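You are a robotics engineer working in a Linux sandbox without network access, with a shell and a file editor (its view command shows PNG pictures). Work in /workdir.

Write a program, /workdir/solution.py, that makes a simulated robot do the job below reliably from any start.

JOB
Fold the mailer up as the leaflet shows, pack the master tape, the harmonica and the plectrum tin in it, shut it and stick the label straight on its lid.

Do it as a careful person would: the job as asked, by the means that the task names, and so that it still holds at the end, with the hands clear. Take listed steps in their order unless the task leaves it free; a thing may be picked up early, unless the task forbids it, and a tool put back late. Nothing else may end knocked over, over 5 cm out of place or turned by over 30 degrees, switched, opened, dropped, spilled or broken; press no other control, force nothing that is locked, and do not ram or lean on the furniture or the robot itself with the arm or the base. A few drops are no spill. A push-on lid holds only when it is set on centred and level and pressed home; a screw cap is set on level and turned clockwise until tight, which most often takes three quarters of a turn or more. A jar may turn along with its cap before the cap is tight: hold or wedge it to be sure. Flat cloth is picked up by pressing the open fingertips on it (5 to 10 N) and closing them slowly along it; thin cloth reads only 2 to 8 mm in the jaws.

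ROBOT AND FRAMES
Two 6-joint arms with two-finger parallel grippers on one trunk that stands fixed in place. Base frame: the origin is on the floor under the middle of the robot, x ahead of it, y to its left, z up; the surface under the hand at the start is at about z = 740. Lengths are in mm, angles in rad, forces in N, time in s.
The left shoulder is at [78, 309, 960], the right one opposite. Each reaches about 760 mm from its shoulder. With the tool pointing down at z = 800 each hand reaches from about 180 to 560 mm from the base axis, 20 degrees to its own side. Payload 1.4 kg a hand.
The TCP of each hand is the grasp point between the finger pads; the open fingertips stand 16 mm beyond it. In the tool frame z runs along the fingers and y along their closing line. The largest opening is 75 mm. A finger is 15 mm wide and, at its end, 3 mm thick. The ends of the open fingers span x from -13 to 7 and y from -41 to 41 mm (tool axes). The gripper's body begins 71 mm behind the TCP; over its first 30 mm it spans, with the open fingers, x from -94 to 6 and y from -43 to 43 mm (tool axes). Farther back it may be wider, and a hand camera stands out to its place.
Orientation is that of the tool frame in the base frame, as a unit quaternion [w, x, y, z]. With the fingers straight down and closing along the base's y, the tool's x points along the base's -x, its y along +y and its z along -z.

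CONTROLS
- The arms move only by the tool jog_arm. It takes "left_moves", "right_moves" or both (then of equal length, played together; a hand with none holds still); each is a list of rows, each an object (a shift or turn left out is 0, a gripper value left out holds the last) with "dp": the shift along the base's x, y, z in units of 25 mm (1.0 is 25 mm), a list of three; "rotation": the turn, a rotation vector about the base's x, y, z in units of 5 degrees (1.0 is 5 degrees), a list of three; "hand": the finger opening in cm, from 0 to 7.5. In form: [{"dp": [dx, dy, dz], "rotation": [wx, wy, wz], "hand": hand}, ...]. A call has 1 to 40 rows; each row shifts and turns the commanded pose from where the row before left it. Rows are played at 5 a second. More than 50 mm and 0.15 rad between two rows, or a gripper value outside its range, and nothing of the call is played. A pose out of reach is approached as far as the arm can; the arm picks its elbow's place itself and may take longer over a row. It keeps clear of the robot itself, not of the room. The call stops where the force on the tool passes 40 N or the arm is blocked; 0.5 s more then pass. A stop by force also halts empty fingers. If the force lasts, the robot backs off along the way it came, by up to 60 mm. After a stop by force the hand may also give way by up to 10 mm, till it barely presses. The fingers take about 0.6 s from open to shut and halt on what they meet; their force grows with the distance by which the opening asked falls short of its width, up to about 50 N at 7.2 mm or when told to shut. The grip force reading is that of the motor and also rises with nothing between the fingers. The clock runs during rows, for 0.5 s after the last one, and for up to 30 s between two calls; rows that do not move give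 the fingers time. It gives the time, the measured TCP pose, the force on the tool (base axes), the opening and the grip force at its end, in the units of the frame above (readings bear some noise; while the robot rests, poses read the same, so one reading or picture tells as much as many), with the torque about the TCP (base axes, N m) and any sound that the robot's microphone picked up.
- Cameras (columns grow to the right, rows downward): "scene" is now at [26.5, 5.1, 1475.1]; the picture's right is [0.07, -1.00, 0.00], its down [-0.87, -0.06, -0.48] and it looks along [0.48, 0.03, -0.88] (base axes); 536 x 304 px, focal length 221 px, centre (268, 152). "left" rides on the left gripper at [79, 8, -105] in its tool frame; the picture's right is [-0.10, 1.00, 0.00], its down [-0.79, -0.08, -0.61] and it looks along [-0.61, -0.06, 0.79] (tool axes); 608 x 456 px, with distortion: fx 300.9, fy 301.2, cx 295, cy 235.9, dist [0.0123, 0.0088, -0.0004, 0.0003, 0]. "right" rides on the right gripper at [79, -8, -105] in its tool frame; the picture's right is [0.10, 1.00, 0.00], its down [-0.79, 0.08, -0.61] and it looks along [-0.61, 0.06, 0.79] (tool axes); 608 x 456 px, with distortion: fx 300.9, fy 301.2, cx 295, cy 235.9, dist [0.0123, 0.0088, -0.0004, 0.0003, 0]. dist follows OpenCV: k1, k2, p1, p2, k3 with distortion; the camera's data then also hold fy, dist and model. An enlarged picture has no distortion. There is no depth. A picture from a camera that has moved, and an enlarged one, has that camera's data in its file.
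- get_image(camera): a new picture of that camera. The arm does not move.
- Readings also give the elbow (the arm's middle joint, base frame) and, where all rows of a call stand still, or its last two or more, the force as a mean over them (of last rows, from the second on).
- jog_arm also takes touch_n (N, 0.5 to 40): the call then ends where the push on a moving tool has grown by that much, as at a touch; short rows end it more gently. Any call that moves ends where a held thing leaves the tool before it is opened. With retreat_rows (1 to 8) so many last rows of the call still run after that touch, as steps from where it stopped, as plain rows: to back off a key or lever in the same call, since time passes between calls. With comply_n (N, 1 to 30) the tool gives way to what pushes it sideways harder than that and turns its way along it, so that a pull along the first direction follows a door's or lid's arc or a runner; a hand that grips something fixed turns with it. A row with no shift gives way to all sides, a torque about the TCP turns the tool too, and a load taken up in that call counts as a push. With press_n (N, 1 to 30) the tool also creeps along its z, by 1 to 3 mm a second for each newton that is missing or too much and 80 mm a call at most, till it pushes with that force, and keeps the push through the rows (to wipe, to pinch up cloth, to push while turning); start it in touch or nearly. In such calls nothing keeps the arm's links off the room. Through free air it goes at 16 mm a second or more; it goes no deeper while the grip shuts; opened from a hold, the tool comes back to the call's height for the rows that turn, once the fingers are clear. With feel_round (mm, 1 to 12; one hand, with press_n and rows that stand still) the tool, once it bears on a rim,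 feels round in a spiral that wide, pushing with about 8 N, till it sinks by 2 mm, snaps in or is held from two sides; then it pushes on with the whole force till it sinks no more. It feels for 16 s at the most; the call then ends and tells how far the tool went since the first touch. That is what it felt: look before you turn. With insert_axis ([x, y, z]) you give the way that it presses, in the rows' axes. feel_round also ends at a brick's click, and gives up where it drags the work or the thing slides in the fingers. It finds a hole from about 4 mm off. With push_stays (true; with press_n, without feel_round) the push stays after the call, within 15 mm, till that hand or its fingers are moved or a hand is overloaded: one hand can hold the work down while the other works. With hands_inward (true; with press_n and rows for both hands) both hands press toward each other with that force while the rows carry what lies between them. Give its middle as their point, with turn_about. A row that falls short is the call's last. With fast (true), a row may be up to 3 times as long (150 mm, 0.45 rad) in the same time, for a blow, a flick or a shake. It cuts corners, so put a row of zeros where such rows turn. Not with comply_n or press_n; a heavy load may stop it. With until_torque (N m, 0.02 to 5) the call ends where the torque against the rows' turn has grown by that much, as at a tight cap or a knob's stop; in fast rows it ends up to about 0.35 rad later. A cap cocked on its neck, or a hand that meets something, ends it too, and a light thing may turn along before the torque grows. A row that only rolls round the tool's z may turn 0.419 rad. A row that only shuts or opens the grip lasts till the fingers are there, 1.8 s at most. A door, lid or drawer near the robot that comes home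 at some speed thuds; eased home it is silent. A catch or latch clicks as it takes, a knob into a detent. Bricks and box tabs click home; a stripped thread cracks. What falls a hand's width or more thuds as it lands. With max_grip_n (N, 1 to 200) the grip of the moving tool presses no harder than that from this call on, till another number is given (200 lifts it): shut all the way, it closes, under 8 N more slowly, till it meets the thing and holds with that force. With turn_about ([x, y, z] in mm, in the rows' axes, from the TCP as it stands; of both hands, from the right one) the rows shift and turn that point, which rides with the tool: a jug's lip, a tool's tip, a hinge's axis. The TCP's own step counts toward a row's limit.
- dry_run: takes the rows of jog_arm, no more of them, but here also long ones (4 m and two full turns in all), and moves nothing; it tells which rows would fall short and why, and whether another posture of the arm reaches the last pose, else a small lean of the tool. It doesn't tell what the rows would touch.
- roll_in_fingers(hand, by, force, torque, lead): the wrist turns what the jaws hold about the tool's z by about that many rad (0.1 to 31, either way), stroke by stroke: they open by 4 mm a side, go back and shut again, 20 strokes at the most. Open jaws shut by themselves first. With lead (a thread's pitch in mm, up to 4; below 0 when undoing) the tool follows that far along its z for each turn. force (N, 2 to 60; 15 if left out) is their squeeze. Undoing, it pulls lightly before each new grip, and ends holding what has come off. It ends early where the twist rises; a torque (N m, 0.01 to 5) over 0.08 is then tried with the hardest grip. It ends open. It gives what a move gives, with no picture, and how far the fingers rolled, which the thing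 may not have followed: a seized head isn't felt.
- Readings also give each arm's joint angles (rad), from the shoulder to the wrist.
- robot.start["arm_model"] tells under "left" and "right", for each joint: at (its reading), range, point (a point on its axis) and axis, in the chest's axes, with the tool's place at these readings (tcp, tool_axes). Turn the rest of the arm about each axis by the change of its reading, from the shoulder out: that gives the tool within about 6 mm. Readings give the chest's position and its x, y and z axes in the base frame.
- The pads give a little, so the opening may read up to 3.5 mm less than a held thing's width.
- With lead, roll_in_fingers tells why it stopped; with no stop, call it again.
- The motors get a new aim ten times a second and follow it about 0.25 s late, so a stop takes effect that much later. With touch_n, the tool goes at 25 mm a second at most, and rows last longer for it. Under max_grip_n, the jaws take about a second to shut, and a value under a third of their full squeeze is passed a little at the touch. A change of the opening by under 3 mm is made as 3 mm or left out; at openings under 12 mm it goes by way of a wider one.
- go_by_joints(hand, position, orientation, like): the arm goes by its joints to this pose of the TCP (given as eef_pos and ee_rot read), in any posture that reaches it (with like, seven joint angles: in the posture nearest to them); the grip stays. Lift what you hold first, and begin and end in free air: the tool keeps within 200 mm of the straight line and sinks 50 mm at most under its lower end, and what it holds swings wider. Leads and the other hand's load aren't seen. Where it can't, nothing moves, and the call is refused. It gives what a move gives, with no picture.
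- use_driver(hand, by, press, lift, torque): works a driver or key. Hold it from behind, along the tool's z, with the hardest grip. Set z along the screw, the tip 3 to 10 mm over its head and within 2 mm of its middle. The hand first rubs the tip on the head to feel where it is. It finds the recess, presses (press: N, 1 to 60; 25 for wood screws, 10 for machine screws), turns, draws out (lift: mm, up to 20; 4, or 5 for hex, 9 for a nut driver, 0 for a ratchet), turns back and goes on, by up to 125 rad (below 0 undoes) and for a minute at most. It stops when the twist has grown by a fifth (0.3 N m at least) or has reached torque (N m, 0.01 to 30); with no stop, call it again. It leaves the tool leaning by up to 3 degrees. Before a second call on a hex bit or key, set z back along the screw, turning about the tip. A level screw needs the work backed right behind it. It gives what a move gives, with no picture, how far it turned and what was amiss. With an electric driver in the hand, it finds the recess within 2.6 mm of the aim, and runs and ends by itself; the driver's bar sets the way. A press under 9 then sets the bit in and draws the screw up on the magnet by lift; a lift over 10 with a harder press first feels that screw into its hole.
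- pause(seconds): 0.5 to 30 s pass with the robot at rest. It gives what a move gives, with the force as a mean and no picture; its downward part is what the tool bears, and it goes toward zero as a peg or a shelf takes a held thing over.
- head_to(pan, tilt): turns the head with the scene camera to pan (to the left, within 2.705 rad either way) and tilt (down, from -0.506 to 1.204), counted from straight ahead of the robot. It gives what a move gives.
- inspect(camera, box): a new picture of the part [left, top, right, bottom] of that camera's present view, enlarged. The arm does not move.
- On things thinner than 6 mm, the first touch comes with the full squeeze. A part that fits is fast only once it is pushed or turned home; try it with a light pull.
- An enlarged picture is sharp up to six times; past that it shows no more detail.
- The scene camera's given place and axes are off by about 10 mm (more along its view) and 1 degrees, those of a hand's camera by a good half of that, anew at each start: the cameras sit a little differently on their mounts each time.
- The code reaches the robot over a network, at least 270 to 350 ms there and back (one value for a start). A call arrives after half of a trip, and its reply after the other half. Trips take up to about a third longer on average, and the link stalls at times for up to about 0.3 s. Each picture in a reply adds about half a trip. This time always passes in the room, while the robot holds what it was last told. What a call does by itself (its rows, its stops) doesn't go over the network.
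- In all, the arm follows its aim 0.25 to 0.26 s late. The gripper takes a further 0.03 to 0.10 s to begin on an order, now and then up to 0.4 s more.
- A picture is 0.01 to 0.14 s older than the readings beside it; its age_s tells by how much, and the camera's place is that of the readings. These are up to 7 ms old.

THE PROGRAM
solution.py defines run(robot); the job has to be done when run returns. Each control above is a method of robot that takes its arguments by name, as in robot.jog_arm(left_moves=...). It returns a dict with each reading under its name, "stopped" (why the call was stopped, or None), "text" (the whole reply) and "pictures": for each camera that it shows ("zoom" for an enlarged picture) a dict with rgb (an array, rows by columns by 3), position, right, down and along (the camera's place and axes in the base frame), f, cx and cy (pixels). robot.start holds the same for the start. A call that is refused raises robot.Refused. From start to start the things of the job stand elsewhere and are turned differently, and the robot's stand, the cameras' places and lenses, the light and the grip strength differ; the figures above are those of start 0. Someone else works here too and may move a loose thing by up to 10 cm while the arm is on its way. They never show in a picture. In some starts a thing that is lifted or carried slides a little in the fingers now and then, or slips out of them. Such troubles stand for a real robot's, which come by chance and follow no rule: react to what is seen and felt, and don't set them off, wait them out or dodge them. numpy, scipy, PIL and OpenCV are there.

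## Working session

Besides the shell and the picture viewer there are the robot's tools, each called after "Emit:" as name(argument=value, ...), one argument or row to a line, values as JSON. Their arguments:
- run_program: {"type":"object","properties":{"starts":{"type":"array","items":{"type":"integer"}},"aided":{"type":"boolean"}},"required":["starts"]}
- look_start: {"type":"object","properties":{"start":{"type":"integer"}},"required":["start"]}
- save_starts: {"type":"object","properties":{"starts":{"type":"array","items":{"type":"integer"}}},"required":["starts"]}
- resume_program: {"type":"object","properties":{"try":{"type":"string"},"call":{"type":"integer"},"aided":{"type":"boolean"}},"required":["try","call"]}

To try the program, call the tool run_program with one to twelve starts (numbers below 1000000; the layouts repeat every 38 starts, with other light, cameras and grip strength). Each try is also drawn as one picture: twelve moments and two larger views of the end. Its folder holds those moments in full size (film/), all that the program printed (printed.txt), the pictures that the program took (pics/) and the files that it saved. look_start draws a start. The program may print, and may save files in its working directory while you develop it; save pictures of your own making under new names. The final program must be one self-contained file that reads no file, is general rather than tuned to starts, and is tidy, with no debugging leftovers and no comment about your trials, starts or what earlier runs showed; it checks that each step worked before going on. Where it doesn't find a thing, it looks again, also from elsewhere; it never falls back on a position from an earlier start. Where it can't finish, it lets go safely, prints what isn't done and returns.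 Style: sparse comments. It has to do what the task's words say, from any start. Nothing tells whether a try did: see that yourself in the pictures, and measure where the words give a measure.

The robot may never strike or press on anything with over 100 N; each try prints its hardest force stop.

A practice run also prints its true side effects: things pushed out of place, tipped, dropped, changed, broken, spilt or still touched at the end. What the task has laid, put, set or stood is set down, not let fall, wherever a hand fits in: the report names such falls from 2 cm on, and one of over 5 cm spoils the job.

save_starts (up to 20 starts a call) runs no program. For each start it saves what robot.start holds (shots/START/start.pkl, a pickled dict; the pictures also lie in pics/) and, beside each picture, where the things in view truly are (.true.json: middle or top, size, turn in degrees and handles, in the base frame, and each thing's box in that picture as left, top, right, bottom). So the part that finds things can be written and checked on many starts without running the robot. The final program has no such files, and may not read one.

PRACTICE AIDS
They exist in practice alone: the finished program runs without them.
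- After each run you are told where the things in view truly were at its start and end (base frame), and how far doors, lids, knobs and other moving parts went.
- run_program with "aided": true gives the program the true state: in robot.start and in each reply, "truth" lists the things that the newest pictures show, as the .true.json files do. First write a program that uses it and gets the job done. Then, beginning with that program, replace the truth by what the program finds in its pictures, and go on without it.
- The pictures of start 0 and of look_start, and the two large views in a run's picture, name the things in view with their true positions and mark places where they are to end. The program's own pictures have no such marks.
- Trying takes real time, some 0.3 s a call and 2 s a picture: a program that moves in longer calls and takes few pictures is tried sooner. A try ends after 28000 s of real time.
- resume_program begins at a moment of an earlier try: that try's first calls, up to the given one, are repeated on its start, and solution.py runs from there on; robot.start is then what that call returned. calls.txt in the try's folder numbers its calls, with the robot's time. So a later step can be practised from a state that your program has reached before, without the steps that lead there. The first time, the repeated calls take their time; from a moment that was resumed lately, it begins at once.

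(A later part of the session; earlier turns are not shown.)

```bash
cd /workdir; cat kin.py model.py arm.py
```

```text
import numpy as np
from scipy.spatial.transform import Rotation as Rot

SIDE = {'left': 1, 'right': -1}
Q_LOW = np.array([-2.583, -1.536, 0.035, -1.536, 0.035, -2.059])
Q_HIGH = np.array([3.019, 2.059, 3.054, 1.536, 3.107, 2.059])


def unit(v):
    v = np.asarray(v, float)
    return v / np.linalg.norm(v)


def rot(axis, deg):
    return Rot.from_rotvec(unit(axis) * np.radians(deg)).as_matrix()


def rx(a):
    c, s = np.cos(a), np.sin(a)
    return np.array([[1, 0, 0], [0, c, -s], [0, s, c]])


def ry(a):
    c, s = np.cos(a), np.sin(a)
    return np.array([[c, 0, s], [0, 1, 0], [-s, 0, c]])


def rz(a):
    c, s = np.cos(a), np.sin(a)
    return np.array([[c, -s, 0], [s, c, 0], [0, 0, 1]])


def pose(p, R=None):
    T = np.eye(4)
    T[:3, 3] = p
    if R is not None:
        T[:3, :3] = R
    return T


def apply(T, p):
    return np.asarray(p, float) @ T[:3, :3].T + T[:3, 3]


def inv(T):
    return pose(-T[:3, :3].T @ T[:3, 3], T[:3, :3].T)


def rotvec(R):
    return Rot.from_matrix(R).as_rotvec()


def turn(v):
    return Rot.from_rotvec(v).as_matrix()


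def tool_axes(z, x):
    z = unit(z)
    x = unit(np.asarray(x, float) - z * np.dot(x, z))
    return np.column_stack([x, np.cross(z, x), z])


def chain(hand, q):
    """Joint points, joint axes and the tool pose for six joint angles."""
    s = SIDE[hand]
    steps = [((60, 300 * s, 960), rz, -s * q[0], (0, 0, -s)),
             ((20, 0, 0), ry, q[1], (0, 1, 0)),
             ((0, 0, 264), ry, q[2] - np.pi / 2, (0, 1, 0)),
             ((245, 0, 60), ry, q[3] - np.pi / 2, (0, 1, 0)),
             ((0, 0, -74), rx, s * (q[4] - np.pi / 2), (s, 0, 0)),
             ((0, 0, -35.3), rz, s * q[5], (0, 0, s))]
    p, R, points, axes = np.zeros(3), np.eye(3), [], []
    for shift, f, angle, axis in steps:
        p = p + R @ shift
        R = R @ f(angle)
        points.append(p)
        axes.append(R @ axis)
    return np.array(points), np.array(axes), pose(p + R @ (-44, 0, -131), R @ np.diag([-1., 1, -1]))


def ik(hand, T):
    """Joint angles for a tool pose and the margin (rad) to the nearest limit."""
    s = SIDE[hand]
    w = apply(T, (-44, 0, -166.3)) - (60, 300 * s, 960)
    heading = np.arctan2(w[1], w[0])
    M = rz(-heading) @ T[:3, :3] @ np.diag([-1., 1, -1])
    pitch, yaw, roll = np.arctan2(M[0, 2], M[2, 2]), -np.arcsin(np.clip(M[1, 2], -1, 1)), np.arctan2(M[1, 0], M[1, 1])
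    a, b = np.hypot(w[0], w[1]) - 20 + 74 * np.sin(pitch), w[2] + 74 * np.cos(pitch)
    fore, d = np.hypot(245, 60), np.hypot(a, b)
    c = (d * d - 264 ** 2 - fore ** 2) / (2 * 264 * fore)
    bend = np.arccos(np.clip(c, -1, 1))
    q1 = np.arctan2(a, b) - np.arctan2(fore * np.sin(bend), 264 + fore * np.cos(bend))
    q2 = bend + np.arctan2(60, 245)
    q = np.array([-s * heading, q1, q2, pitch + np.pi - q1 - q2, np.pi / 2 + s * yaw, s * roll])
    return q, min((q - Q_LOW).min(), (Q_HIGH - q).min(), bend if c < 1 else 1 - c)
import cv2
from functools import cached_property, lru_cache
from scipy.ndimage import map_coordinates
from kin import *


def mirrored(points, sx=1, sy=1):
    return [(x * sx, y * sy) for x, y in points]


def both_sides(half):
    return half + mirrored(half[::-1], -1)


def both_ends(half):
    return half + mirrored(half[::-1], 1, -1)


def make_panels():
    """name: (parent, point on the crease, axis of the crease, outline); x to the right, y toward the lid."""
    panels = {
        'floor': (None, None, None, both_sides([(83.3, -56.5), (83.3, 56.5)])),
        'front': ('floor', (0, -56.5), (-1, 0), both_sides([(80, -56.5), (80, -127.4), (11, -127.4), (9.5, -122), (5.5, -118)])),
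        'back': ('floor', (0, 56.5), (1, 0), both_sides([(80, 56.5), (80, 127.2)])),
        'lid': ('back', (0, 127.2), (1, 0), both_sides([(72.3, 127.2), (72.3, 237.2)])),
        'tuck': ('lid', (0, 237.2), (1, 0), both_sides([(67, 237.2), (67, 278), (64.5, 288), (59, 295), (52, 299.5), (43, 301.3)]))}
    ear = [(80, 59.2), (127.5, 59.2), (131.7, 63.5), (131.7, 109.5), (106.5, 123.5), (80, 125.4)]
    wing = [(72.3, 129.5), (83, 130.5), (93, 134.5), (105, 143), (118, 157), (133.2, 175.5), (133.2, 208), (72.3, 229.5)]
    for s, n in ((-1, 'L'), (1, 'R')):
        for name, parent, x, outline in (
                ('outer', 'floor', 83.3, both_ends([(83.3, 56.5), (91, 57.9), (154.3, 57.9)])),
                ('top', 'outer' + n, 154.3, both_ends([(154.3, 53.7), (161.1, 53.6)])),
                ('inner', 'top' + n, 161.1, both_ends([(161.1, 53.6), (228.7, 50.8)])),
                ('fear', 'front', 80, mirrored(ear, 1, -1)), ('bear', 'back', 80, ear), ('wing', 'lid', 72.3, wing)):
            panels[name + n] = (parent, (s * x, 0), (0, -s), mirrored(outline, s))
    return panels


PANELS = make_panels()
CARD = 1.0


def panel_poses(angles):
    out = {'floor': pose((0, 0, CARD))}
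    for name, (parent, point, axis, _) in PANELS.items():
        if parent:
            a = np.radians(angles.get(name, 0))
            R = rx(a * axis[0]) if axis[0] else ry(a * axis[1])
            p = np.array([*point, 0.])
            out[name] = out[parent] @ pose(p - R @ p, R)
    return out


def make_samples(step=4):
    out = {}
    for name, (_, _, _, outline) in PANELS.items():
        a = np.array(outline, float)
        b = np.roll(a, -1, 0)
        way = np.sign(np.sum(a[:, 0] * b[:, 1] - a[:, 1] * b[:, 0]))
        rows = []
        for p, q in zip(a, b):
            n = int(np.linalg.norm(q - p) / step)
            d = unit(q - p)
            rows += [(*(p + (q - p) * (i + .5) / n), 0, *d * way, 0) for i in range(n)]
        out[name] = np.array(rows)
    return out


def make_cloud(outline, step=10):
    outline = np.array(outline, 'f4')
    lo, hi = outline.min(0), outline.max(0)
    xs, ys = (np.linspace(a, b, int((b - a) / step) + 2) for a, b in zip(lo, hi))
    return np.array([(x, y, 0) for x in xs for y in ys if cv2.pointPolygonTest(outline, (float(x), float(y)), True) > -3])


SAMPLES = make_samples()
CLOUDS = {name: make_cloud(panel[3]) for name, panel in PANELS.items()}


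TINTS = {'wood': (0, 0), 'grey': (-.34, -.06), 'teal': (-.95, .26), 'green': (-.9, .72), 'purple': (-.55, -.42), 'maroon': (-.05, -.5),
         'red': (1, -.62), 'yellow': (.75, .3), 'brown': (.62, -.05)}


class View:
    hidden = wood = None

    def __init__(self, pic):
        self.rgb = pic['rgb']
        self.T = pose(pic['position'], np.column_stack([pic['right'], pic['down'], pic['along']]))
        self.T[:3, :3] = Rot.from_matrix(self.T[:3, :3]).as_matrix()
        self.f = np.array([pic['f'], pic.get('fy', pic['f'])])
        self.c = np.array([pic['cx'], pic['cy']]) - .5
        self.k = pic.get('dist', [0, 0, 0, 0, 0])
        self.size = self.rgb.shape[1::-1]
        smooth = cv2.GaussianBlur(self.rgb.astype('f4'), (0, 0), .8)
        r, g, b = np.moveaxis(smooth, -1, 0)
        self.smooth = smooth
        self.chroma = (g + b) / 2 - r
        self.teal = (self.chroma > .09 * (r + g + b) + 2) & (g - r > .09 * (r + g + b) + 2) & (b - r > .4 * (g - r))

    @cached_property
    def tint(self):
        r, g, b = np.moveaxis(np.log(self.smooth + 6), -1, 0)
        return np.stack([r - b, g - (r + b) / 2, (r + g + b) / 3], -1)

    def wood_tint(self, points):
        uv = self.project(points).reshape(-1, 2)
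        x, y = uv[self.inside(uv)].round().astype(int).T
        r, g, b = self.smooth[y, x].T
        return np.median(self.tint[y, x][(r > g) & (g > b) & (r < 1.5 * g) & (r > 1.1 * b) & (r > 50) & (self.hidden[y, x] == 0)], 0)

    @cached_property
    def colours(self):
        tint = self.tint - self.wood
        nearest = np.argmin([np.sum((tint[..., :2] - t) ** 2 * (1, 2.5), -1) for t in TINTS.values()], 0)
        return np.select([(tint[..., 2] < -1.05) & (nearest < 2), (tint[..., 2] > -.42) & (nearest == 1)], [len(TINTS), len(TINTS) + 1], nearest)

    def weighed(self, other=0., **weights):
        """A picture of weights, by the colour of each pixel; zero where an arm is in the way."""
        return np.array([weights.get(name, other) for name in (*TINTS, 'dark', 'white')], 'f4')[self.colours] * (self.hidden == 0)

    def project(self, points, T=None):
        c = apply(inv(self.T if T is None else T), points)
        xy = c[..., :2] / np.maximum(c[..., 2:], 10)
        r2 = np.minimum(np.sum(xy ** 2, -1, keepdims=True), 4)
        k1, k2, p1, p2 = self.k[:4]
        skew = 2 * xy * (xy @ (p2, p1))[..., None] + r2 * (p2, p1)
        return (xy * (1 + k1 * r2 + k2 * r2 ** 2) + skew) * self.f + self.c

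    def rays(self, pixels):
        xy = (np.asarray(pixels, float) - self.c) / self.f
        r2 = np.sum(xy ** 2, -1, keepdims=True)
        xy = xy / (1 + self.k[0] * r2 + self.k[1] * r2 ** 2)
        return np.concatenate([xy, np.ones_like(r2)], -1) @ self.T[:3, :3].T

    def on_level(self, pixels, z):
        d = self.rays(pixels)
        return self.T[:3, 3] + d * ((z - self.T[2, 3]) / d[..., 2:])

    def sample(self, image, pixels, order=1):
        return map_coordinates(image, [pixels[..., 1], pixels[..., 0]], order=order, mode='nearest')

    def inside(self, pixels, margin=2):
        return np.all((pixels > margin) & (pixels < np.array(self.size) - 1 - margin), -1)


def silhouette(view, box, angles, T=None):
    mask = np.zeros(view.size[::-1], np.uint8)
    for name, P in panel_poses(angles).items():
        outline = np.array([(x, y, 0) for x, y in PANELS[name][3]])
        uv = view.project(apply(box @ P, outline), T)
        cv2.fillPoly(mask, [np.round(uv * 8).astype(np.int32)], 1, shift=3)
    return mask


def find_edges(view, box, angles, reach, T=None, names=None):
    """Points of the model's outline, and where the teal ends beside each of them in the picture."""
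    mask = silhouette(view, box, angles, T)
    found = {}
    steps = np.arange(-reach - 3, reach + 3.1, .5)
    for name, P in panel_poses(angles).items():
        if names and name not in names:
            continue
        s = SAMPLES[name]
        uv = view.project(apply(box @ P, s[:, :3]), T)
        d = view.project(apply(box @ P, s[:, :3] + s[:, 3:]), T) - uv
        n = d[:, ::-1] * (1, -1) / (np.linalg.norm(d, axis=1, keepdims=True) + 1e-9)
        a, b = (view.sample(mask, uv + k * n, 0).astype(int) for k in (2.5, -2.5))
        n = n * (b - a)[:, None]
        ok = (a != b) & view.inside(uv) & (view.sample(mask, uv + 6 * n, 0) == 0) & (view.sample(view.hidden, uv, 0) == 0)
        if not ok.any():
            continue
        line = uv[ok, None] + steps[:, None] * n[ok, None]
        chroma, teal = view.sample(view.chroma, line), view.sample(view.teal.astype('f4'), line) > .5
        fall = (chroma[:, 4:-8] - chroma[:, 8:-4])
        good = teal[:, :-12] & ~teal[:, 12:] & view.inside(line[:, 12:]) & view.inside(line[:, :-12])
        good &= view.sample(view.hidden, line[:, 12:], 0) == 0
        i = np.argmax(fall * good / (1 + (steps[6:-6] / reach) ** 2), 1).clip(1, fall.shape[1] - 2)
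        j = np.arange(len(i))
        lo, mid, hi = fall[j, i - 1], fall[j, i], fall[j, i + 1]
        shift = steps[6:-6][i] + .25 * np.clip((lo - hi) / np.minimum(lo - 2 * mid + hi, -1e-3), -2, 2)
        keep = good[j, i] & (mid > 3)
        found[name] = (s[ok][keep, :3], n[ok][keep], (uv[ok] + shift[:, None] * n[ok])[keep], ok.sum())
    return found


def edge_errors(view, box, angles, edges, T=None):
    poses = panel_poses(angles)
    out = [np.sum((view.project(apply(box @ poses[name], p), T) - uv) * n, 1) for name, (p, n, uv, _) in edges.items()]
    return np.concatenate(out + [np.zeros(0)])


def fit(views, state, sigma, reaches=(16, 10, 6, 4, 3, 3), names=None):
    """Robust fit of parameters x; state(x) gives the box pose, its angles and the camera poses."""
    sigma = np.asarray(sigma, float)
    x = np.zeros(len(sigma))
    for reach in reaches:
        box, angles, cams = state(x * sigma)
        edges = [find_edges(v, box, angles, reach, T, names) for v, T in zip(views, cams)]

        def errors(y):
            box, angles, cams = state(y * sigma)
            return np.concatenate([edge_errors(v, box, angles, e, T) for v, e, T in zip(views, edges, cams)])
        for _ in range(3):
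            e = errors(x)
            J = np.column_stack([(errors(x + .01 * d) - e) * 100 for d in np.eye(len(x))])
            w = .1 / (1 + (e / (reach / 3)) ** 2) ** 2 * (3 / reach) ** 2
            H = J.T @ (J * w[:, None]) + np.eye(len(x))
            x = x - np.linalg.solve(H, J.T @ (w * e) + x)
    e = errors(x)
    total = sum(v[3] for d in edges for v in d.values())
    return x * sigma, np.linalg.inv(H) * np.outer(sigma, sigma), int(np.sum(np.abs(e) < 1.5)), total


def nudge(x):
    return pose(x[:3], turn(np.radians(x[3:6])))
from model import *
from functools import lru_cache

TABLE = 740.
HANDS = ('left', 'right')
FRICTION = np.radians([.35, .37, .34, .59, .65, .61])
LOAD_FRICTION = np.radians([.094, .094, .1, .33, .6, .5])
SAG = np.radians([0, .023, .033, 0, 0, 0])
STIFFNESS = np.array([80., 80., 80., 10., 10., 10.])
DELAY = np.array([.3, .3, .3, .75, .75, .75])
FINGER = [(16, -4, 2.5), (-8, -28, 6), (-35, -54, 19), (-49, -78, 27), (-51, -93, 28), (-66, -93, 28)]
TIP = np.array([1., 0, 16])
MODEL_MEAN = np.r_[np.zeros(18), 0, 0, .08, .3, .3, .1, -.15, -.08, -.03, 0, -.05, -.07]
MODEL_SIGMA = np.r_[[10] * 3, 1, 1, 1.5, 1.5, 1, 1, 3, 2, 2, 4, 4, 10, [.5] * 3, .02, .05, .08, .15, .15, .1, [.1] * 6]


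def block(x, y, z):
    return np.array([(a, b, c) for a in x for b in y for c in z], float)


BALL = np.vstack([np.eye(3), -np.eye(3), block(*[(-.58, .58)] * 3)])


def hand_parts(opening):
    """Convex pieces of the gripper and its camera, in the tool frame."""
    parts = []
    for s in (-1, 1):
        cuts = [block((x, 6), (s * opening / 2, s * (opening / 2 + t)), (z,)) for z, x, t in FINGER]
        parts += [np.vstack(pair) for pair in zip(cuts, cuts[1:])]
    return parts + [block((-94, 6), (-44, 44), (-66, -86)), block((-73, -15), (-29, 29), (-86, -140)),
                    block((-94, -70), (-16, 16), (-86, -104)), block((-20, 70), (-12, 12), (-113, -123)),
                    block((66, 98), (-22, 22), (-102, -134))]


def filled(part, step=20):
    """Points throughout a piece that is given by its eight corners."""
    p = part.reshape(2, 2, 2, 3)
    for axis in range(3):
        a, b = np.moveaxis(p, axis, 0)
        p = np.moveaxis(np.linspace(a, b, int(np.abs(b - a).max() / step) + 2), 0, axis)
    return p.reshape(-1, 3)


@lru_cache(None)
def hand_points(opening):
    return np.vstack([filled(p) for p in hand_parts(opening)])


def arm_points(hand, q, opening):
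    points, _, T = chain(hand, q)
    spine = [*points[1:5], apply(T, (-44, 0, -140))]
    links = [np.linspace(a, b, n)[:, None] + r * BALL for a, b, n, r in zip(spine, spine[1:], (8, 9, 3, 3), (45, 42, 38, 33))]
    return np.vstack([apply(T, hand_points(round(opening)))] + [p.reshape(-1, 3) for p in links])


def gravity_torque(points, axes, T):
    masses = ((1, (points[1] + points[2]) / 2, 1.4), (2, (points[2] + points[3]) / 2, 1.), (3, points[4], .45),
              (4, points[5], .4), (5, apply(T, (-30, 0, -100)), .8))
    out = np.zeros(6)
    for last, c, m in masses:
        d = c - points[:last + 1]
        out[:last + 1] += .00981 * m * (d[:, 0] * axes[:last + 1, 1] - d[:, 1] * axes[:last + 1, 0])
    return out


def between(A, B, t):
    return pose(A[:3, 3] + t * (B[:3, 3] - A[:3, 3]), turn(t * rotvec(B[:3, :3] @ A[:3, :3].T)) @ A[:3, :3])


def gap(A, B):
    return np.linalg.norm(A[:3, 3] - B[:3, 3]), np.degrees(np.linalg.norm(rotvec(A[:3, :3] @ B[:3, :3].T)))


def read_pose(reply, hand):
    w = reply[hand + '_ee_rot']
    return pose(reply[hand + '_eef_pos'], Rot.from_quat([*w[1:], w[0]]).as_matrix())


class Arm:
    """One arm: what its motors read, where that truly puts the hand, and what to command."""
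    load = np.zeros((0, 3))

    def __init__(self, hand, reply):
        self.hand, self.side = hand, SIDE[hand]
        self.model = MODEL_MEAN.copy()
        self.command = read_pose(reply, hand)
        self.mount = inv(self.command) @ View(reply['pictures'][hand]).T
        self.read(reply)
        self.grip = self.opening
        self.way = np.zeros(6)
        self.aim = self.at
        self.push = np.zeros(3)
        self.sightings, self.fingers, self.lost = [], None, False

    def read(self, reply):
        self.q = ik(self.hand, read_pose(reply, self.hand))[0]
        self.lag = ik(self.hand, self.command)[0] - self.q
        self.opening = reply[self.hand + '_opening']
        self.felt = np.array(reply.get(self.hand + '_mean force', reply[self.hand + '_wrist_force']))

    def true_pose(self, q, way, model=None):
        m = self.model if model is None else model
        off = m[6:12] + m[18:24] * gravity_torque(*chain(self.hand, q)) + m[24:] * way
        centre = pose((380, 0, 800))
        return centre @ nudge(m[:6]) @ inv(centre) @ chain(self.hand, q + np.radians(off))[2]

    @property
    def slack(self):
        return np.clip(np.degrees(self.lag) / .4, -1, 1)

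    @property
    def at(self):
        return self.true_pose(self.q, self.slack)

    def lens(self, model=None):
        return self.mount @ nudge((self.model if model is None else model)[12:18])

    def joints_for(self, T, way=0):
        N = T
        for _ in range(3):
            q, margin = ik(self.hand, N)
            N = N @ inv(self.true_pose(q, way)) @ T if margin > -.3 and np.allclose(chain(self.hand, q)[2], N, atol=1) else N
        return ik(self.hand, N)

    def margin(self, T):
        return self.joints_for(T)[1]

    def yielding(self, q, force, way=0):
        """How far each motor has to be driven past q for the joints to move this way and the fingertips to push with this force."""
        points, axes, T = chain(self.hand, q)
        torque, weight = np.cross(axes, apply(T, TIP) - points) @ force / 1000, gravity_torque(points, axes, T)
        return torque / STIFFNESS + way * (FRICTION + LOAD_FRICTION * np.abs(torque - weight)) - SAG * weight

    def compliance(self):
        """How far the fingertips give to a force, in mm/N."""
        points, axes, T = chain(self.hand, self.q)
        J = np.cross(axes, apply(T, TIP) - points)
        return J.T @ (J / STIFFNESS[:, None]) / 1000

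    def rows(self, poses, pushes):
        """Commanded poses that lead the joints' friction and delay, so that the hand itself follows the given ones."""
        path, drive = [self.q], []
        for T, push in zip(poses, pushes):
            q = self.joints_for(T, self.way)[0]
            self.way = np.clip(self.way + (q - path[-1]) / np.radians(.12), -1, 1)
            path.append(q)
            drive.append(q + self.yielding(q, push, self.way))
        for i in range(len(drive) - 1):
            drive[i] += DELAY * (path[i + 2] - path[i]) / 2
        return [chain(self.hand, np.clip(u, Q_LOW + .004, Q_HIGH - .004))[2] for u in drive]

    def links(self):
        points, _, _ = chain(self.hand, self.q)
        shift = self.at[:3, 3] - chain(self.hand, self.q)[2][:3, 3]
        return [np.vstack([points[i] + shift + r * BALL, points[i + 1] + shift + r * BALL])
                for i, r in ((1, 50), (2, 62), (3, 62), (4, 50))]
```

```bash
cd /workdir; cat rig.py geo.py see.py
```

```text
import re
from arm import *
from scipy.optimize import least_squares
from scipy.spatial import cKDTree

DOWN = np.array([0, 0, -1.])
UP = -DOWN
BODY = np.array([155, 865.])
LEVER = np.array([450, 450, 380, 250, 200, 100.])


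class Failed(Exception):
    pass


def log(*a):
    pass


class Rig:
    """Motion and pictures, in a frame in which the table top is level at z = TABLE."""
    clicks = 0

    def __init__(self, robot):
        self.robot, self.reply = robot, robot.start
        self.left, self.right = self.arms = [Arm(h, robot.start) for h in HANDS]
        self.head = View(robot.start['pictures']['scene'])
        self.head_fix, self.woods, self.things = np.eye(4), {}, {}

    def call(self, name, **arguments):
        reply = getattr(self.robot, name)(**arguments)
        self.clicks += str(reply.get('heard')).count('click')
        return reply

    def move(self, goals, speed=30, spin=7, grip=None, push=None, rest=0, **options):
        """Lead the arms through lists of true poses, openings and fingertip forces; speed and spin are mm and degrees a row."""
        grip, push = grip or {}, push or {}
        goals = {a: [g] if isinstance(g, np.ndarray) else list(g) for a, g in goals.items()}
        for a in (*grip, *push):
            goals.setdefault(a, [a.aim])
        forces = {a: np.reshape(push.get(a, a.push), (-1, 3)).astype(float) for a in goals}
        paths, pushes, marks = {a: [] for a in goals}, {a: [] for a in goals}, [0]
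        for i in range(max(map(len, goals.values()))):
            legs = {a: (g[min(i, len(g) - 1)], forces[a][min(i, len(forces[a]) - 1)]) for a, g in goals.items()}
            n = int(np.ceil(max(max(*np.array(gap(a.aim, T)) / (speed, spin), np.linalg.norm(F - a.push) / 4, .5)
                                for a, (T, F) in legs.items()) - 1e-6))
            for a, (T, F) in legs.items():
                paths[a] += [between(a.aim, T, (k + 1) / n) for k in range(n)]
                pushes[a] += [a.push + (F - a.push) * (k + 1) / n for k in range(n)]
                a.aim, a.push = T, F
            marks.append(marks[-1] + n)
        openings = {a: np.interp(range(marks[-1] + 1), marks, [a.grip, *g]) if np.ndim(g) else [g] for a, g in grip.items()}
        for a in grip:
            a.grip = openings[a][-1]
        return self.play({a: a.rows(paths[a], pushes[a]) for a in goals}, openings, max(rest, any(map(np.ndim, grip.values()))), **options)

    def play(self, plans, openings, rest=0, **options):
        """Send commanded poses and openings to the robot. A flap that slips out of the jaws ends a call; the rest is then sent anew."""
        count = max(map(len, plans.values()))
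        steps = [{a: (p[min(i, count - 1)], openings[a][i] if i < len(openings.get(a, ())) else None) for a, p in plans.items()}
                 for i in range(count + rest)]
        while steps:
            rows, owners = {a: [] for a in steps[0]}, []
            for i, step in enumerate(steps):
                n = int(max(max(np.array(gap(a.command, T)) / (49, 8.5)) for a, (T, _) in step.items())) + 1
                if len(owners) + n > 40:
                    break
                owners += [i] * n
                for a in rows:
                    T, width = step.get(a, (a.command, None))
                    row = {'dp': ((T[:3, 3] - a.command[:3, 3]) / 25 / n).round(5).tolist(),
                           'rotation': (np.degrees(rotvec(T[:3, :3] @ a.command[:3, :3].T)) / 5 / n).round(5).tolist()}
                    rows[a] += [row if width is None else dict(row, hand=float(np.clip(width, 0, 75)) / 10)] * n
                    a.command = T
            self.reply = self.call('jog_arm', **{a.hand + '_moves': r for a, r in rows.items()}, **options)
            stopped = self.reply['stopped']
            short = [a for a in rows if a.hand + ' hand out of reach' in self.reply['text']]
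            slipped = stopped and 'held thing left' in stopped and not short and not any(len(a.load) for a in self.arms)
            if slipped:
                row = re.search(r'row (\d+)', stopped)
                steps = steps[owners[min(int(row[1]) if row else 40, len(owners)) - 1]:]
                steps[0] = {**{a: (a.command, None) for a in self.arms}, **steps[0]}
            else:
                steps = steps[owners[-1] + 1:]
            for a in self.arms:
                if stopped or a in short:
                    a.command, a.lost = read_pose(self.reply, a.hand), True
                a.read(self.reply)
                if (stopped or a in short) and not slipped:
                    a.aim, a.way, a.push = a.at, np.zeros(6), np.zeros(3)
            if (stopped or short) and not slipped:
                raise Failed(stopped or 'a hand could not get to its aim')

    def resync(self, a):
        """In free air: give the arm an absolute aim, so that its commanded pose is known again."""
        T = read_pose(self.reply, a.hand)
        x, y, z, w = Rot.from_matrix(T[:3, :3]).as_quat()
        self.reply = self.call('go_by_joints', hand=a.hand, position=T[:3, 3].tolist(), orientation=[w, x, y, z],
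                               like=list(self.reply[a.hand + '_joint angles']))
        a.command, a.lost = T, False
        a.read(self.reply)

    def swing(self, goals, **options):
        """Go straight in joint space."""
        paths = {}
        for a, T in goals.items():
            q0, q1 = ik(a.hand, a.aim)[0], ik(a.hand, T)[0]
            paths[a] = [chain(a.hand, q0 + (q1 - q0) * t)[2] for t in np.linspace(0, 1, 5)[1:]]
        return self.move(paths, **{'speed': 45, 'spin': 8, **options})

    def travel(self, a, goal, obstacles, opening=None, **options):
        """Go through free air, round the obstacles and the other arm."""
        if a.lost:
            self.resync(a)
        other = self.arms[a is self.left]
        tree = cKDTree(np.vstack([obstacles, arm_points(other.hand, ik(other.hand, other.aim)[0], other.opening)]))
        width = max(a.opening, opening or 0)
        stops = [ik(a.hand, T)[0] for T in (a.aim, goal)]

        def room(q):
            p = np.vstack([arm_points(a.hand, q, width), apply(chain(a.hand, q)[2], a.load)])
            return min(tree.query(p, distance_upper_bound=40)[0].min(), p[:, 2].min() - TABLE, (p[:, ::2] - BODY).max(1).min())

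        def span(p, q):
            return np.linalg.norm((p - q) * LEVER)
        ends = [(q, room(q)) for q in stops]

        @lru_cache(None)
        def clear(i, j):
            way = np.linspace(stops[i], stops[j], int(span(stops[i], stops[j]) / 20) + 2)[1:-1]
            return all(room(q) > min(35, *(r - 4 + span(q, end) / 8 for end, r in ends)) for q in way)
        route, dice = (0, 1), np.random.default_rng(0)
        while not all(clear(*sorted(leg)) for leg in zip(route, route[1:])):
            if len(stops) > 150:
                raise Failed('the %s arm found no free way' % a.hand)
            for _ in range(60):
                q = stops[0] + (stops[1] - stops[0]) * dice.random() + dice.normal(size=6) * dice.uniform(20, 130) / LEVER.clip(250)
                if min((q - Q_LOW).min(), (Q_HIGH - q).min(), q[2] - .4) > .12 and room(q) > 38:
                    stops.append(q)
            routes = sorted(((0, i, j, 1) for i in range(len(stops)) for j in range(len(stops))),
                            key=lambda r: sum(span(stops[i], stops[j]) for i, j in zip(r, r[1:])))
            route = next((r for r in routes if all(clear(*sorted(leg)) for leg in zip(r, r[1:]))), route)
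        way = [q for i, j in zip(route, route[1:]) if i != j for q in np.linspace(stops[i], stops[j], int(span(stops[i], stops[j]) / 80) + 2)[1:]]
        log('travel', a.hand, route, len(stops), round(sum(span(stops[i], stops[j]) for i, j in zip(route, route[1:]))), [round(min(r, 99)) for _, r in ends])
        return self.move({a: [chain(a.hand, q)[2] for q in way]}, grip=None if opening is None else {a: opening}, **{'speed': 42, 'spin': 8, **options})

    def grip(self, a, opening, rest=3, **options):
        self.play({a: [a.command]}, {a: [opening]}, rest, **options)
        a.grip = opening

    def lead(self, a, steps, most=4., stray=22, **options):
        """Go through (pose, expected force) steps, and learn from each miss what force the work really takes."""
        extra = np.zeros(3)
        for T, push in steps:
            for _ in range(3):
                self.move({a: T}, push={a: push + extra}, rest=1, **options)
                miss = apply(T, TIP) - apply(a.at, TIP)
                log('lead', miss, extra, self.angles())
                if np.linalg.norm(miss) > stray:
                    raise Failed('the %s hand was held off its way' % a.hand)
                extra = extra + .6 * np.linalg.solve(a.compliance() + np.eye(3), miss)
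                extra *= most / max(np.linalg.norm(extra), most)
                if np.linalg.norm(miss) < 6:
                    break

    def look(self, camera, box=None):
        if box is None:
            reply = self.call('get_image', camera=camera)
        else:
            reply = self.call('inspect', camera=camera, box=[float(b) for b in box])
        view = View(next(iter(reply['pictures'].values())))
        if camera == 'scene':
            view.T = view.T @ self.head_fix
        else:
            a = self.arms[HANDS.index(camera)]
            view.T = a.at @ a.lens()
        hidden = np.zeros(view.size[::-1], np.uint8)
        parts = [block((100, 168), (-350, 350), (TABLE, 855))] * (camera == 'scene')
        for a in self.arms:
            hand = [apply(a.at, p) for p in hand_parts(a.opening)]
            parts += hand[:-3] if a.hand == camera else hand + a.links()
        for p in parts:
            if apply(inv(view.T), p)[:, 2].min() > 5:
                cv2.fillConvexPoly(hidden, cv2.convexHull(view.project(p).clip(-5e3, 5e3).astype(np.int32)), 1)
        view.hidden = cv2.dilate(hidden, np.ones((9, 9), np.uint8))
        if camera not in self.woods:
            self.woods[camera] = view.wood_tint(grid((360, -450), (760, 450), 8, TABLE))
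        view.wood = self.woods[camera]
        return view

    def turn_head(self, pan, tilt):
        self.call('head_to', pan=pan, tilt=tilt)
        self.head = self.look('scene')
        return self.head

    def zoom(self, points, margin=10):
        """An enlarged picture from the head that holds these points."""
        uv = self.head.project(np.array(points))
        lo, hi = uv.min(0) - margin, uv.max(0) + margin
        return self.look('scene', [*np.maximum(lo, 0), *np.minimum(hi, self.head.size)])


def grid(lo, hi, step, z):
    X, Y = np.meshgrid(np.arange(lo[0], hi[0], step), np.arange(lo[1], hi[1], step))
    return np.stack([X, Y, np.full(X.shape, z)], -1)


def level(x, y, yaw, z=TABLE):
    return pose((x, y, z), rz(np.radians(yaw)))


def yaw_of(T):
    return np.degrees(np.arctan2(T[1, 0], T[0, 0]))


def wrap(angle, period=360):
    return (angle + period / 2) % period - period / 2


def park_pose(a):
    return pose((250, 420 * a.side, 1000), tool_axes(DOWN, (-1, 0, 0)))
from rig import *

EDGE = np.array([-7, 2.8, 13.])


def axes(out, near, spin, side=1):
    """Fingers down, camera toward -y; then spun, leaned toward -y and leaned outward (degrees)."""
    out, near, spin = np.radians([out * side, near * side ** 0, spin * side])
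    return ry(out) @ rx(near) @ rz(spin) @ tool_axes(DOWN, (0, -1, 0))


def flap_axes(lean, twist, spin, way):
    lean, twist, spin = np.radians([lean, twist * way, spin * way])
    return ry(lean) @ rx(twist) @ rz(spin) @ tool_axes(DOWN, (0, -way, 0))


def placed(frame, point, R, tip=TIP):
    R = frame[:3, :3] @ R
    return pose(apply(frame, point) - R @ tip, R)


def crease(box, x, y, outward):
    return box @ level(x, y, outward, 1.5)


def polar(angle, r, y=0., behind=0.):
    return ry(-np.radians(angle)) @ (r, y, -behind)
from geo import *
from collections import namedtuple

Thing = namedtuple('Thing', 'name size inside ring')
TAPE = Thing('master tape', (80, 58, 16), dict(red=1, white=.3, grey=.3, brown=.3, maroon=.2), dict(red=1))
TIN = Thing('plectrum tin', (60, 46, 16), dict(green=1, yellow=1, teal=.2, white=.1, grey=.1), dict(green=1, teal=.3))
HARMONICA = Thing('harmonica', (100, 27, 18), dict(white=1, grey=1, yellow=.8, brown=.8, dark=.3), dict(white=1, grey=1, red=1, green=1, dark=.7))
LABEL = Thing('label', (64, 90, 0), dict(white=1, grey=-.2), dict(white=1, teal=.3))
TRAY = Thing('tray', (138, 298, 8), dict(purple=1, red=.5, green=.5, white=.2, grey=.2, yellow=.3, brown=.2), dict(purple=1, maroon=1))


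def corners(thing):
    x, y, z = np.array(thing.size) / 2
    return block((-x, x), (-y, y), (-z, z))


def search(view, thing, z, near, reach):
    """The best place for a level thing whose middle is at height z, and how well it matches there."""
    step, half = min(thing.size[:2]) / 16, np.array(thing.size[:2]) / 2
    n = int(np.linalg.norm(half) / step) + 8
    points = grid(np.subtract(near[:2], reach + n * step), np.add(near[:2], reach + n * step), step, z + thing.size[2] / 2)
    uv = view.project(points)
    inside, ring = ((view.sample(view.weighed(**w), uv) * view.inside(uv)).astype('f4') for w in (dict(thing.inside, other=-.5), thing.ring))
    cells = grid((-n, -n), (n + 1, n + 1), 1, 0) * step
    best = (-9,)
    for yaw in range(0, 180, 6):
        out = (np.abs(cells @ rz(np.radians(yaw)))[..., :2] - half).max(-1) / step
        a, b = ((mask / mask.sum()).astype('f4') for mask in (out < 0, (out > 3) & (out < 6)))
        _, value, _, (i, j) = cv2.minMaxLoc(cv2.matchTemplate(inside, a, cv2.TM_CCORR) - cv2.matchTemplate(ring, b, cv2.TM_CCORR))
        best = max(best, (value, *points[j + n, i + n, :2], yaw))
    return level(*best[1:], z), best[0]


def fit_block(view, thing, state, sigma, reaches=(12, 8, 5, 3, 3)):
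    """Fit the outline of a block to its colours; returns its pose and the share of the outline that agrees."""
    image = np.sign(view.weighed(**dict(thing.inside, other=-1)))
    sigma, box = np.array(sigma, float), corners(thing)
    x = np.zeros(len(sigma))
    for reach in reaches:
        T = state(x * sigma)
        scale = view.f[0] / apply(inv(view.T), T[:3, 3])[2]
        hull = box[cv2.convexHull(view.project(apply(T, box)).astype('f4'), returnPoints=False)[:, 0]]
        pairs = [(p + (q - p) * t, unit(q - p)) for p, q in zip(hull, np.roll(hull, -1, 0)) if np.any(p != q)
                 for t in np.linspace(.12, .88, int(np.linalg.norm(q - p) / 4))]
        points, ways = np.array(pairs).transpose(1, 0, 2)
        uv = view.project(apply(T, points))
        d = view.project(apply(T, points + ways)) - uv
        n = d[:, ::-1] * (1, -1) / np.linalg.norm(d, axis=1, keepdims=True)
        line = uv[:, None] + np.linspace(-reach, reach, 21)[:, None] * scale * n[:, None]
        profile = view.sample(image, line) * view.inside(line)
        ok = (profile != 0).mean(1) > .9
        if ok.sum() < 8:
            return T, 0
        seen = uv + profile.mean(1, keepdims=True) * reach * scale * n

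        def errors(y):
            return np.sum((view.project(apply(state(y * sigma), points)) - seen) * n, 1)[ok] / scale
        x = least_squares(lambda y: np.r_[errors(y), y], x, loss='soft_l1', f_scale=reach / 4).x
    return state(x * sigma), np.sum(np.abs(errors(x)) < 2) / max(ok.sum(), .6 * len(ok))


def spot(view, thing, z, near, reach):
    T, match = search(view, thing, z, near, reach)
    T, share = fit_block(view, thing, lambda x: T @ level(*x, 0), (15, 15, 15))
    return T, match, share
```

```bash
cd /workdir; cat room.py plan.py
```

```text
from see import *

MIDDLE = np.array([450., 0])


class Mailer:
    def __init__(self, T, angles=()):
        self.T, self.angles = T, dict(angles)

    def outlines(self):
        return [apply(self.T @ P, [(x, y, 0) for x, y in PANELS[n][3]]) for n, P in panel_poses(self.angles).items()]

    def points(self):
        return np.vstack(self.outlines())

    def cloud(self):
        return np.vstack([apply(self.T @ P, CLOUDS[n]) for n, P in panel_poses(self.angles).items()])


def teal_score(view):
    return (2 * view.teal.astype('f4') - 1) * (view.hidden == 0)


def seek(view, m, reach, turn):
    """Coarse search for the mailer in its present shape; returns the share of it that shows teal."""
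    step, n, eye = 5, 90, view.T[:3, 3]
    points = grid(m.T[:2, 3] - reach - n * step, m.T[:2, 3] + reach + n * step, step, TABLE)
    uv = view.project(points)
    score = (view.sample(teal_score(view), uv) * view.inside(uv)).astype('f4')
    best = (-np.inf,)
    for yaw in yaw_of(m.T) + np.arange(-turn, turn + 1, 4):
        shape = np.zeros((2 * n + 1, 2 * n + 1), np.uint8)
        for p in Mailer(level(*m.T[:2, 3], yaw), m.angles).outlines():
            shadow = eye + (p - eye) * (TABLE - eye[2]) / (p[:, 2:] - eye[2]) - m.T[:3, 3]
            cv2.fillPoly(shape, [np.round((shadow[:, :2] / step + n) * 8).astype(np.int32)], 1, shift=3)
        _, value, _, (i, j) = cv2.minMaxLoc(cv2.matchTemplate(score, shape.astype('f4'), cv2.TM_CCORR))
        best = max(best, (value, value / shape.sum(), *points[j + n, i + n, :2], yaw))
    m.T = level(*best[2:])
    return best[1]


def find_table(view):
    """The frame of the table top and its extents."""
    tint = np.abs(view.tint - view.wood)
    wood = (tint[..., 0] < .14) & (tint[..., 1] < .035) & (tint[..., 2] < .45)
    score = np.where(wood, 1, view.weighed(-.7, teal=0, white=0, purple=0)).astype('f4')
    cells, best = grid((-450, -1100), (800, 1100), 10, 0), (-1e9,)
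    for yaw in range(-20, 21, 2):
        uv = view.project(apply(level(*MIDDLE, yaw), cells))
        S = view.sample(score, uv) * view.inside(uv) - .01
        sums = (S[70:150].sum(0).cumsum(), 45), (S[:, 35:85].sum(1).cumsum(), 110)
        (x0, x1), (y0, y1) = [(c[:k].argmin() + 1, k + c[k:].argmax()) for c, k in sums]
        best = max(best, (S[y0:y1, x0:x1].sum(), yaw, *cells[y0, x0, :2], *cells[y1, x1, :2]))
    return level(*MIDDLE, best[1]), np.array(best[2:4]), np.array(best[4:])


def find_leaflet(view):
    points = grid((300, -600), (1000, 600), 10, TABLE)
    uv = view.project(points)
    white = (view.sample(view.weighed(white=1), uv) > .5) & view.inside(uv)
    _, parts, stats, _ = cv2.connectedComponentsWithStats(cv2.morphologyEx(white.astype(np.uint8), cv2.MORPH_OPEN, np.ones((2, 2))))
    leaflet = np.isin(parts, 1 + np.flatnonzero(stats[1:, cv2.CC_STAT_AREA] > 200))
    front = points[leaflet & (leaflet.cumsum(1) < 3)]
    return np.vstack([front + (z / 6, 0, z) for z in range(0, 400, 15)])


def survey(rig, view):
    frame, lo, hi = rig.table = find_table(view)
    sides = [((hi[0], hi[0] + 1), (lo[1], hi[1]))] + [((lo[0], hi[0]), (y, y + 1)) for y in (lo[1] - 30, hi[1])]
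    rig.things['walls'] = apply(frame, np.vstack([filled(block(x, y, (0, 600)), 30) for x, y in sides]))
    rig.things['leaflet'] = find_leaflet(view)


def on_table(rig, points):
    """How far the points lie inside the table's edge."""
    frame, lo, hi = rig.table
    p = apply(inv(frame), points)[..., :2]
    return np.minimum(p - lo, hi - p).min(-1)


def solid(T, x, y, height):
    return apply(level(*T[:2, 3], yaw_of(T)), filled(block(x, y, (0, height)), 10))


def note_tray(rig, T):
    rig.tray, rig.things['tray'] = T, solid(T, (-70, 70), (-150, 150), 22)


def note_label(rig, T):
    rig.label = T if T[0, 1] > 0 else T @ level(0, 0, 180, 0)
    rig.things['feeder'] = np.vstack([solid(rig.label, (-60, 60), (-20, 98), 75), apply(rig.label, filled(corners(LABEL), 10))])


def obstacles(rig, *without):
    return np.vstack([np.zeros((0, 3))] + [p for name, p in rig.things.items() if name not in without])
from room import *
from copy import copy
from itertools import product

ROOM = 25
PRESS_SPOTS = np.array([(x, y, 2) for x, y in both_sides([(190, 0), (135, 0), (85, -85), (85, 85), (80, 185), (30, 255), (35, -85), (35, 160), (50, 0)])])


def hand_axes(a, out=0, near=0, spin=0):
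    """Fingers down, camera toward the robot; then spun, leaned toward the robot and leaned to the arm's own side."""
    out, near, spin = np.radians([out * a.side, near, spin * a.side])
    return rx(-out) @ ry(-near) @ rz(-spin) @ tool_axes(DOWN, (-1, 0, 0))


def tip_pose(point, R, tip=TIP):
    return pose(np.array(point, float) - R @ tip, R)


def raised(T, by):
    return pose(UP * by) @ T


def backed(T, by):
    return T @ pose((0, 0, -by))


def go(rig, m, a, T, opening=None, **options):
    rig.travel(a, T, np.vstack([m.cloud(), obstacles(rig)]), opening, **options)


def stand_by(rig, m, *arms):
    for a in arms or rig.arms:
        go(rig, m, a, tip_pose((270, 270 * a.side, TABLE + 190), hand_axes(a, 10, 0, 50)), rest=1)


def room_at(tree, a, T, opening=0, push=0 * UP, margin=0):
    """The least room in mm that a hand has: to things, to the robot's body and, at 3 mm a degree, to the joints' limits."""
    q, play = a.joints_for(T)
    u, hand = q + a.yielding(q, push), hand_points(round(opening))
    return min(3 * np.degrees(min(play, (u - Q_LOW).min(), (Q_HIGH - u).min())),
               (apply(chain(a.hand, u)[2], hand)[:, ::2] - BODY).max(1).min() + 12,
               tree.query(apply(T, hand), distance_upper_bound=ROOM + margin)[0].min() - margin)


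class Cramped(Exception):
    pass


class Phantom(Arm):
    at = property(lambda self: self.aim)


class Rehearsal:
    """Stands in for the rig: moves nothing, and keeps the least room that a piece of work leaves."""

    def __init__(self, rig, m, tree, needed):
        vars(self).update(vars(rig), things=dict(rig.things), m=m, tree=tree, needed=needed, room=ROOM)
        self.left, self.right = self.arms = [copy(a) for a in rig.arms]
        for a in self.arms:
            a.__class__ = Phantom

    def angles(self): return ''
    def zoom(self, *a, **k): pass
    look = show = watch = zoom

    def note(self, room):
        self.room = min(self.room, room)
        if self.room <= self.needed:
            raise Cramped

    def move(self, goals, grip=None, push=None, **_):
        for a, opening in (grip or {}).items():
            self.grip(a, np.max(opening))
        for a, poses in goals.items():
            poses, pushes = np.reshape(poses, (-1, 4, 4)), np.reshape((push or {}).get(a, a.push), (-1, 3))
            for i, T in enumerate(poses):
                a.aim, a.push = T, pushes[min(i, len(pushes) - 1)]
                self.note(room_at(self.tree, a, T, a.opening, a.push))

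    def travel(self, a, goal, _, opening=None, **__):
        self.move({a: goal}, {a: a.opening if opening is None else opening}, {a: 0 * UP})

    def lead(self, a, steps, **_):
        self.move({a: [T for T, _ in steps]}, push={a: [F for _, F in steps]})

    def grip(self, a, opening, *_, **__):
        a.opening = opening


def choose(rig, m, work, options, things=None):
    """Rehearse the work for (cost, arguments) options; returns the arguments that leave most room for their cost, and that room."""
    tree, best = cKDTree(obstacles(rig) if things is None else things), (-np.inf, None, None)
    for cost, arguments in sorted(options, key=lambda o: o[0]):
        if ROOM - cost <= best[0]:
            break
        trial = Rehearsal(rig, Mailer(m.T, m.angles), tree, best[0] + cost)
        try:
            work(trial, trial.m, *arguments)
            best = (trial.room - cost, arguments, trial.room)
        except Cramped:
            pass
    return best[1:]


def places(x, y, yaw):
    return [(np.linalg.norm((dx, dy / 2, 4 * turn)) / 8, level(x + dx, y + dy, yaw + turn))
            for dx, dy, turn in product(range(-45, 46, 15), range(-160, 161, 20), (-10, -5, 0, 5, 10))]


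def place_for(rig, m, options, *steps):
    """Where the mailer should stand for these steps, and the room that it leaves there."""
    def work(rig, m, T):
        m.T = T
        rig.note(on_table(rig, T[:3, 3]) - 40)
        rig.note(rig.tree.query(m.cloud()[::2], distance_upper_bound=ROOM)[0].min() + 5)
        for step in steps:
            step(rig, m)
    (T,), room = choose(rig, m, work, [(cost, (T,)) for cost, T in options])
    log('place', len(options), T[:2, 3], yaw_of(T), 'room', room)
    return T, room


def slide_path(rig, m, goal):
    """Poses that lead the mailer to the goal, turning it about its middle, clear of the things round it."""
    shape = apply(inv(m.T), m.cloud())[::3]
    middle, tree = shape.mean(0) * (1, 1, 0), cKDTree(obstacles(rig, 'walls'))
    ends, paths = [apply(T, middle)[:2] for T in (m.T, goal)], []
    least = wrap(yaw_of(goal) - yaw_of(m.T))
    for turn in (least, least - 360 * np.sign(least))[:1 + (abs(least) > 100)]:
        yaws = yaw_of(m.T) + np.linspace(0, turn, int(max(abs(turn) / 9, gap(goal, m.T)[0] / 30)) + 3)

        def poses(x):
            return [level(*p, yaw) @ pose(-middle) for p, yaw in zip([*x.reshape(-1, 2), ends[1]], yaws[1:])]

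        def costs(x):
            near = [np.maximum(25 - tree.query(apply(T, shape), distance_upper_bound=25)[0], 0) for T in poses(x)]
            return np.r_[np.diff([ends[0], *x.reshape(-1, 2), ends[1]], axis=0).ravel(), np.linalg.norm(near, 4, axis=1)]
        result = least_squares(costs, np.linspace(*ends, len(yaws))[1:-1].ravel(), diff_step=3e-3, max_nfev=8)
        paths.append((result.cost + 20 * abs(turn), poses(result.x)))
    return min(paths, key=lambda p: p[0])[1]


def pressing(a, p):
    """The shut fingers lean so that the edge of one pad lies on the card."""
    x, y = p[0] - 60, p[1] * a.side - 300
    heading = np.clip(np.degrees(np.arctan2(y, x)) - np.interp(np.hypot(x, y), (200, 500), (90, 0)), -90, 15)
    return tip_pose(p, rot(UP, (heading + 90) * a.side) @ hand_axes(a, 42))


def press_spots(rig, m, path):
    """How far along the path two fingertips can lead the flat blank in one go, and their poses on the way."""
    tree = cKDTree(obstacles(rig))
    tracks = np.array([apply(T, PRESS_SPOTS) for T in (m.T, *path[:6])])
    fits = [np.minimum.accumulate([[min(room_at(tree, a, pressing(a, p), 0, 11 * DOWN), on_table(rig, p) - 10) for p in track] for track in tracks])
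            for a in rig.arms]
    apart = np.minimum.accumulate(tracks[:, :, None, 1] - tracks[:, None, :, 1])
    worth = np.minimum(np.minimum(fits[0][:, :, None], fits[1][:, None]), 15) * 20 + np.linalg.norm(PRESS_SPOTS[:, None] - PRESS_SPOTS, axis=2)
    worth = (worth + apart.clip(None, 250) / 3 + 40 * np.arange(len(worth))[:, None, None])[1:]
    for n, i, j in zip(*np.unravel_index(np.argsort(-worth, None), worth.shape)):
        if apart[n + 1, i, j] > 40 and all(hand_gap(rig, *map(pressing, rig.arms, track[[i, j]])) > 45 for track in tracks[:n + 2]):
            log('spots', n + 1, len(path), PRESS_SPOTS[i], PRESS_SPOTS[j], fits[0][n + 1, i], fits[1][n + 1, j], apart[n + 1, i, j])
            return path[n], {a: [pressing(a, p) for p in tracks[:n + 2, k]] for a, k in zip(rig.arms, (i, j))}
    raise Failed('the hands found no room on the blank')


def hand_gap(rig, *poses):
    left, right = (arm_points(a.hand, ik(a.hand, T)[0], 0) for a, T in zip(rig.arms, poses))
    return cKDTree(left).query(right, distance_upper_bound=60)[0].min()


def drag(rig, poses, force=11, mu=.5):
    """Press the fingertips on the card and slide it over the table."""
    ways = {a: [unit(d + 1e-6) for d in np.gradient([apply(T, TIP) for T in p], axis=0)] for a, p in poses.items()}
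    rig.move({a: raised(p[0], 14) for a, p in poses.items()}, speed=20)
    rig.move({a: [p[0]] * 2 for a, p in poses.items()}, push={a: [DOWN * 0, DOWN * force] for a in poses}, speed=6, rest=1)
    rig.move(poses, push={a: force * (DOWN + mu * np.array(ways[a])) for a in poses}, speed=11, rest=2)
    rig.move({a: [raised(p[-1], z) for z in (0, 6, 70)] for a, p in poses.items()}, push={a: [DOWN * 2, DOWN * 0] for a in poses}, speed=20)
```

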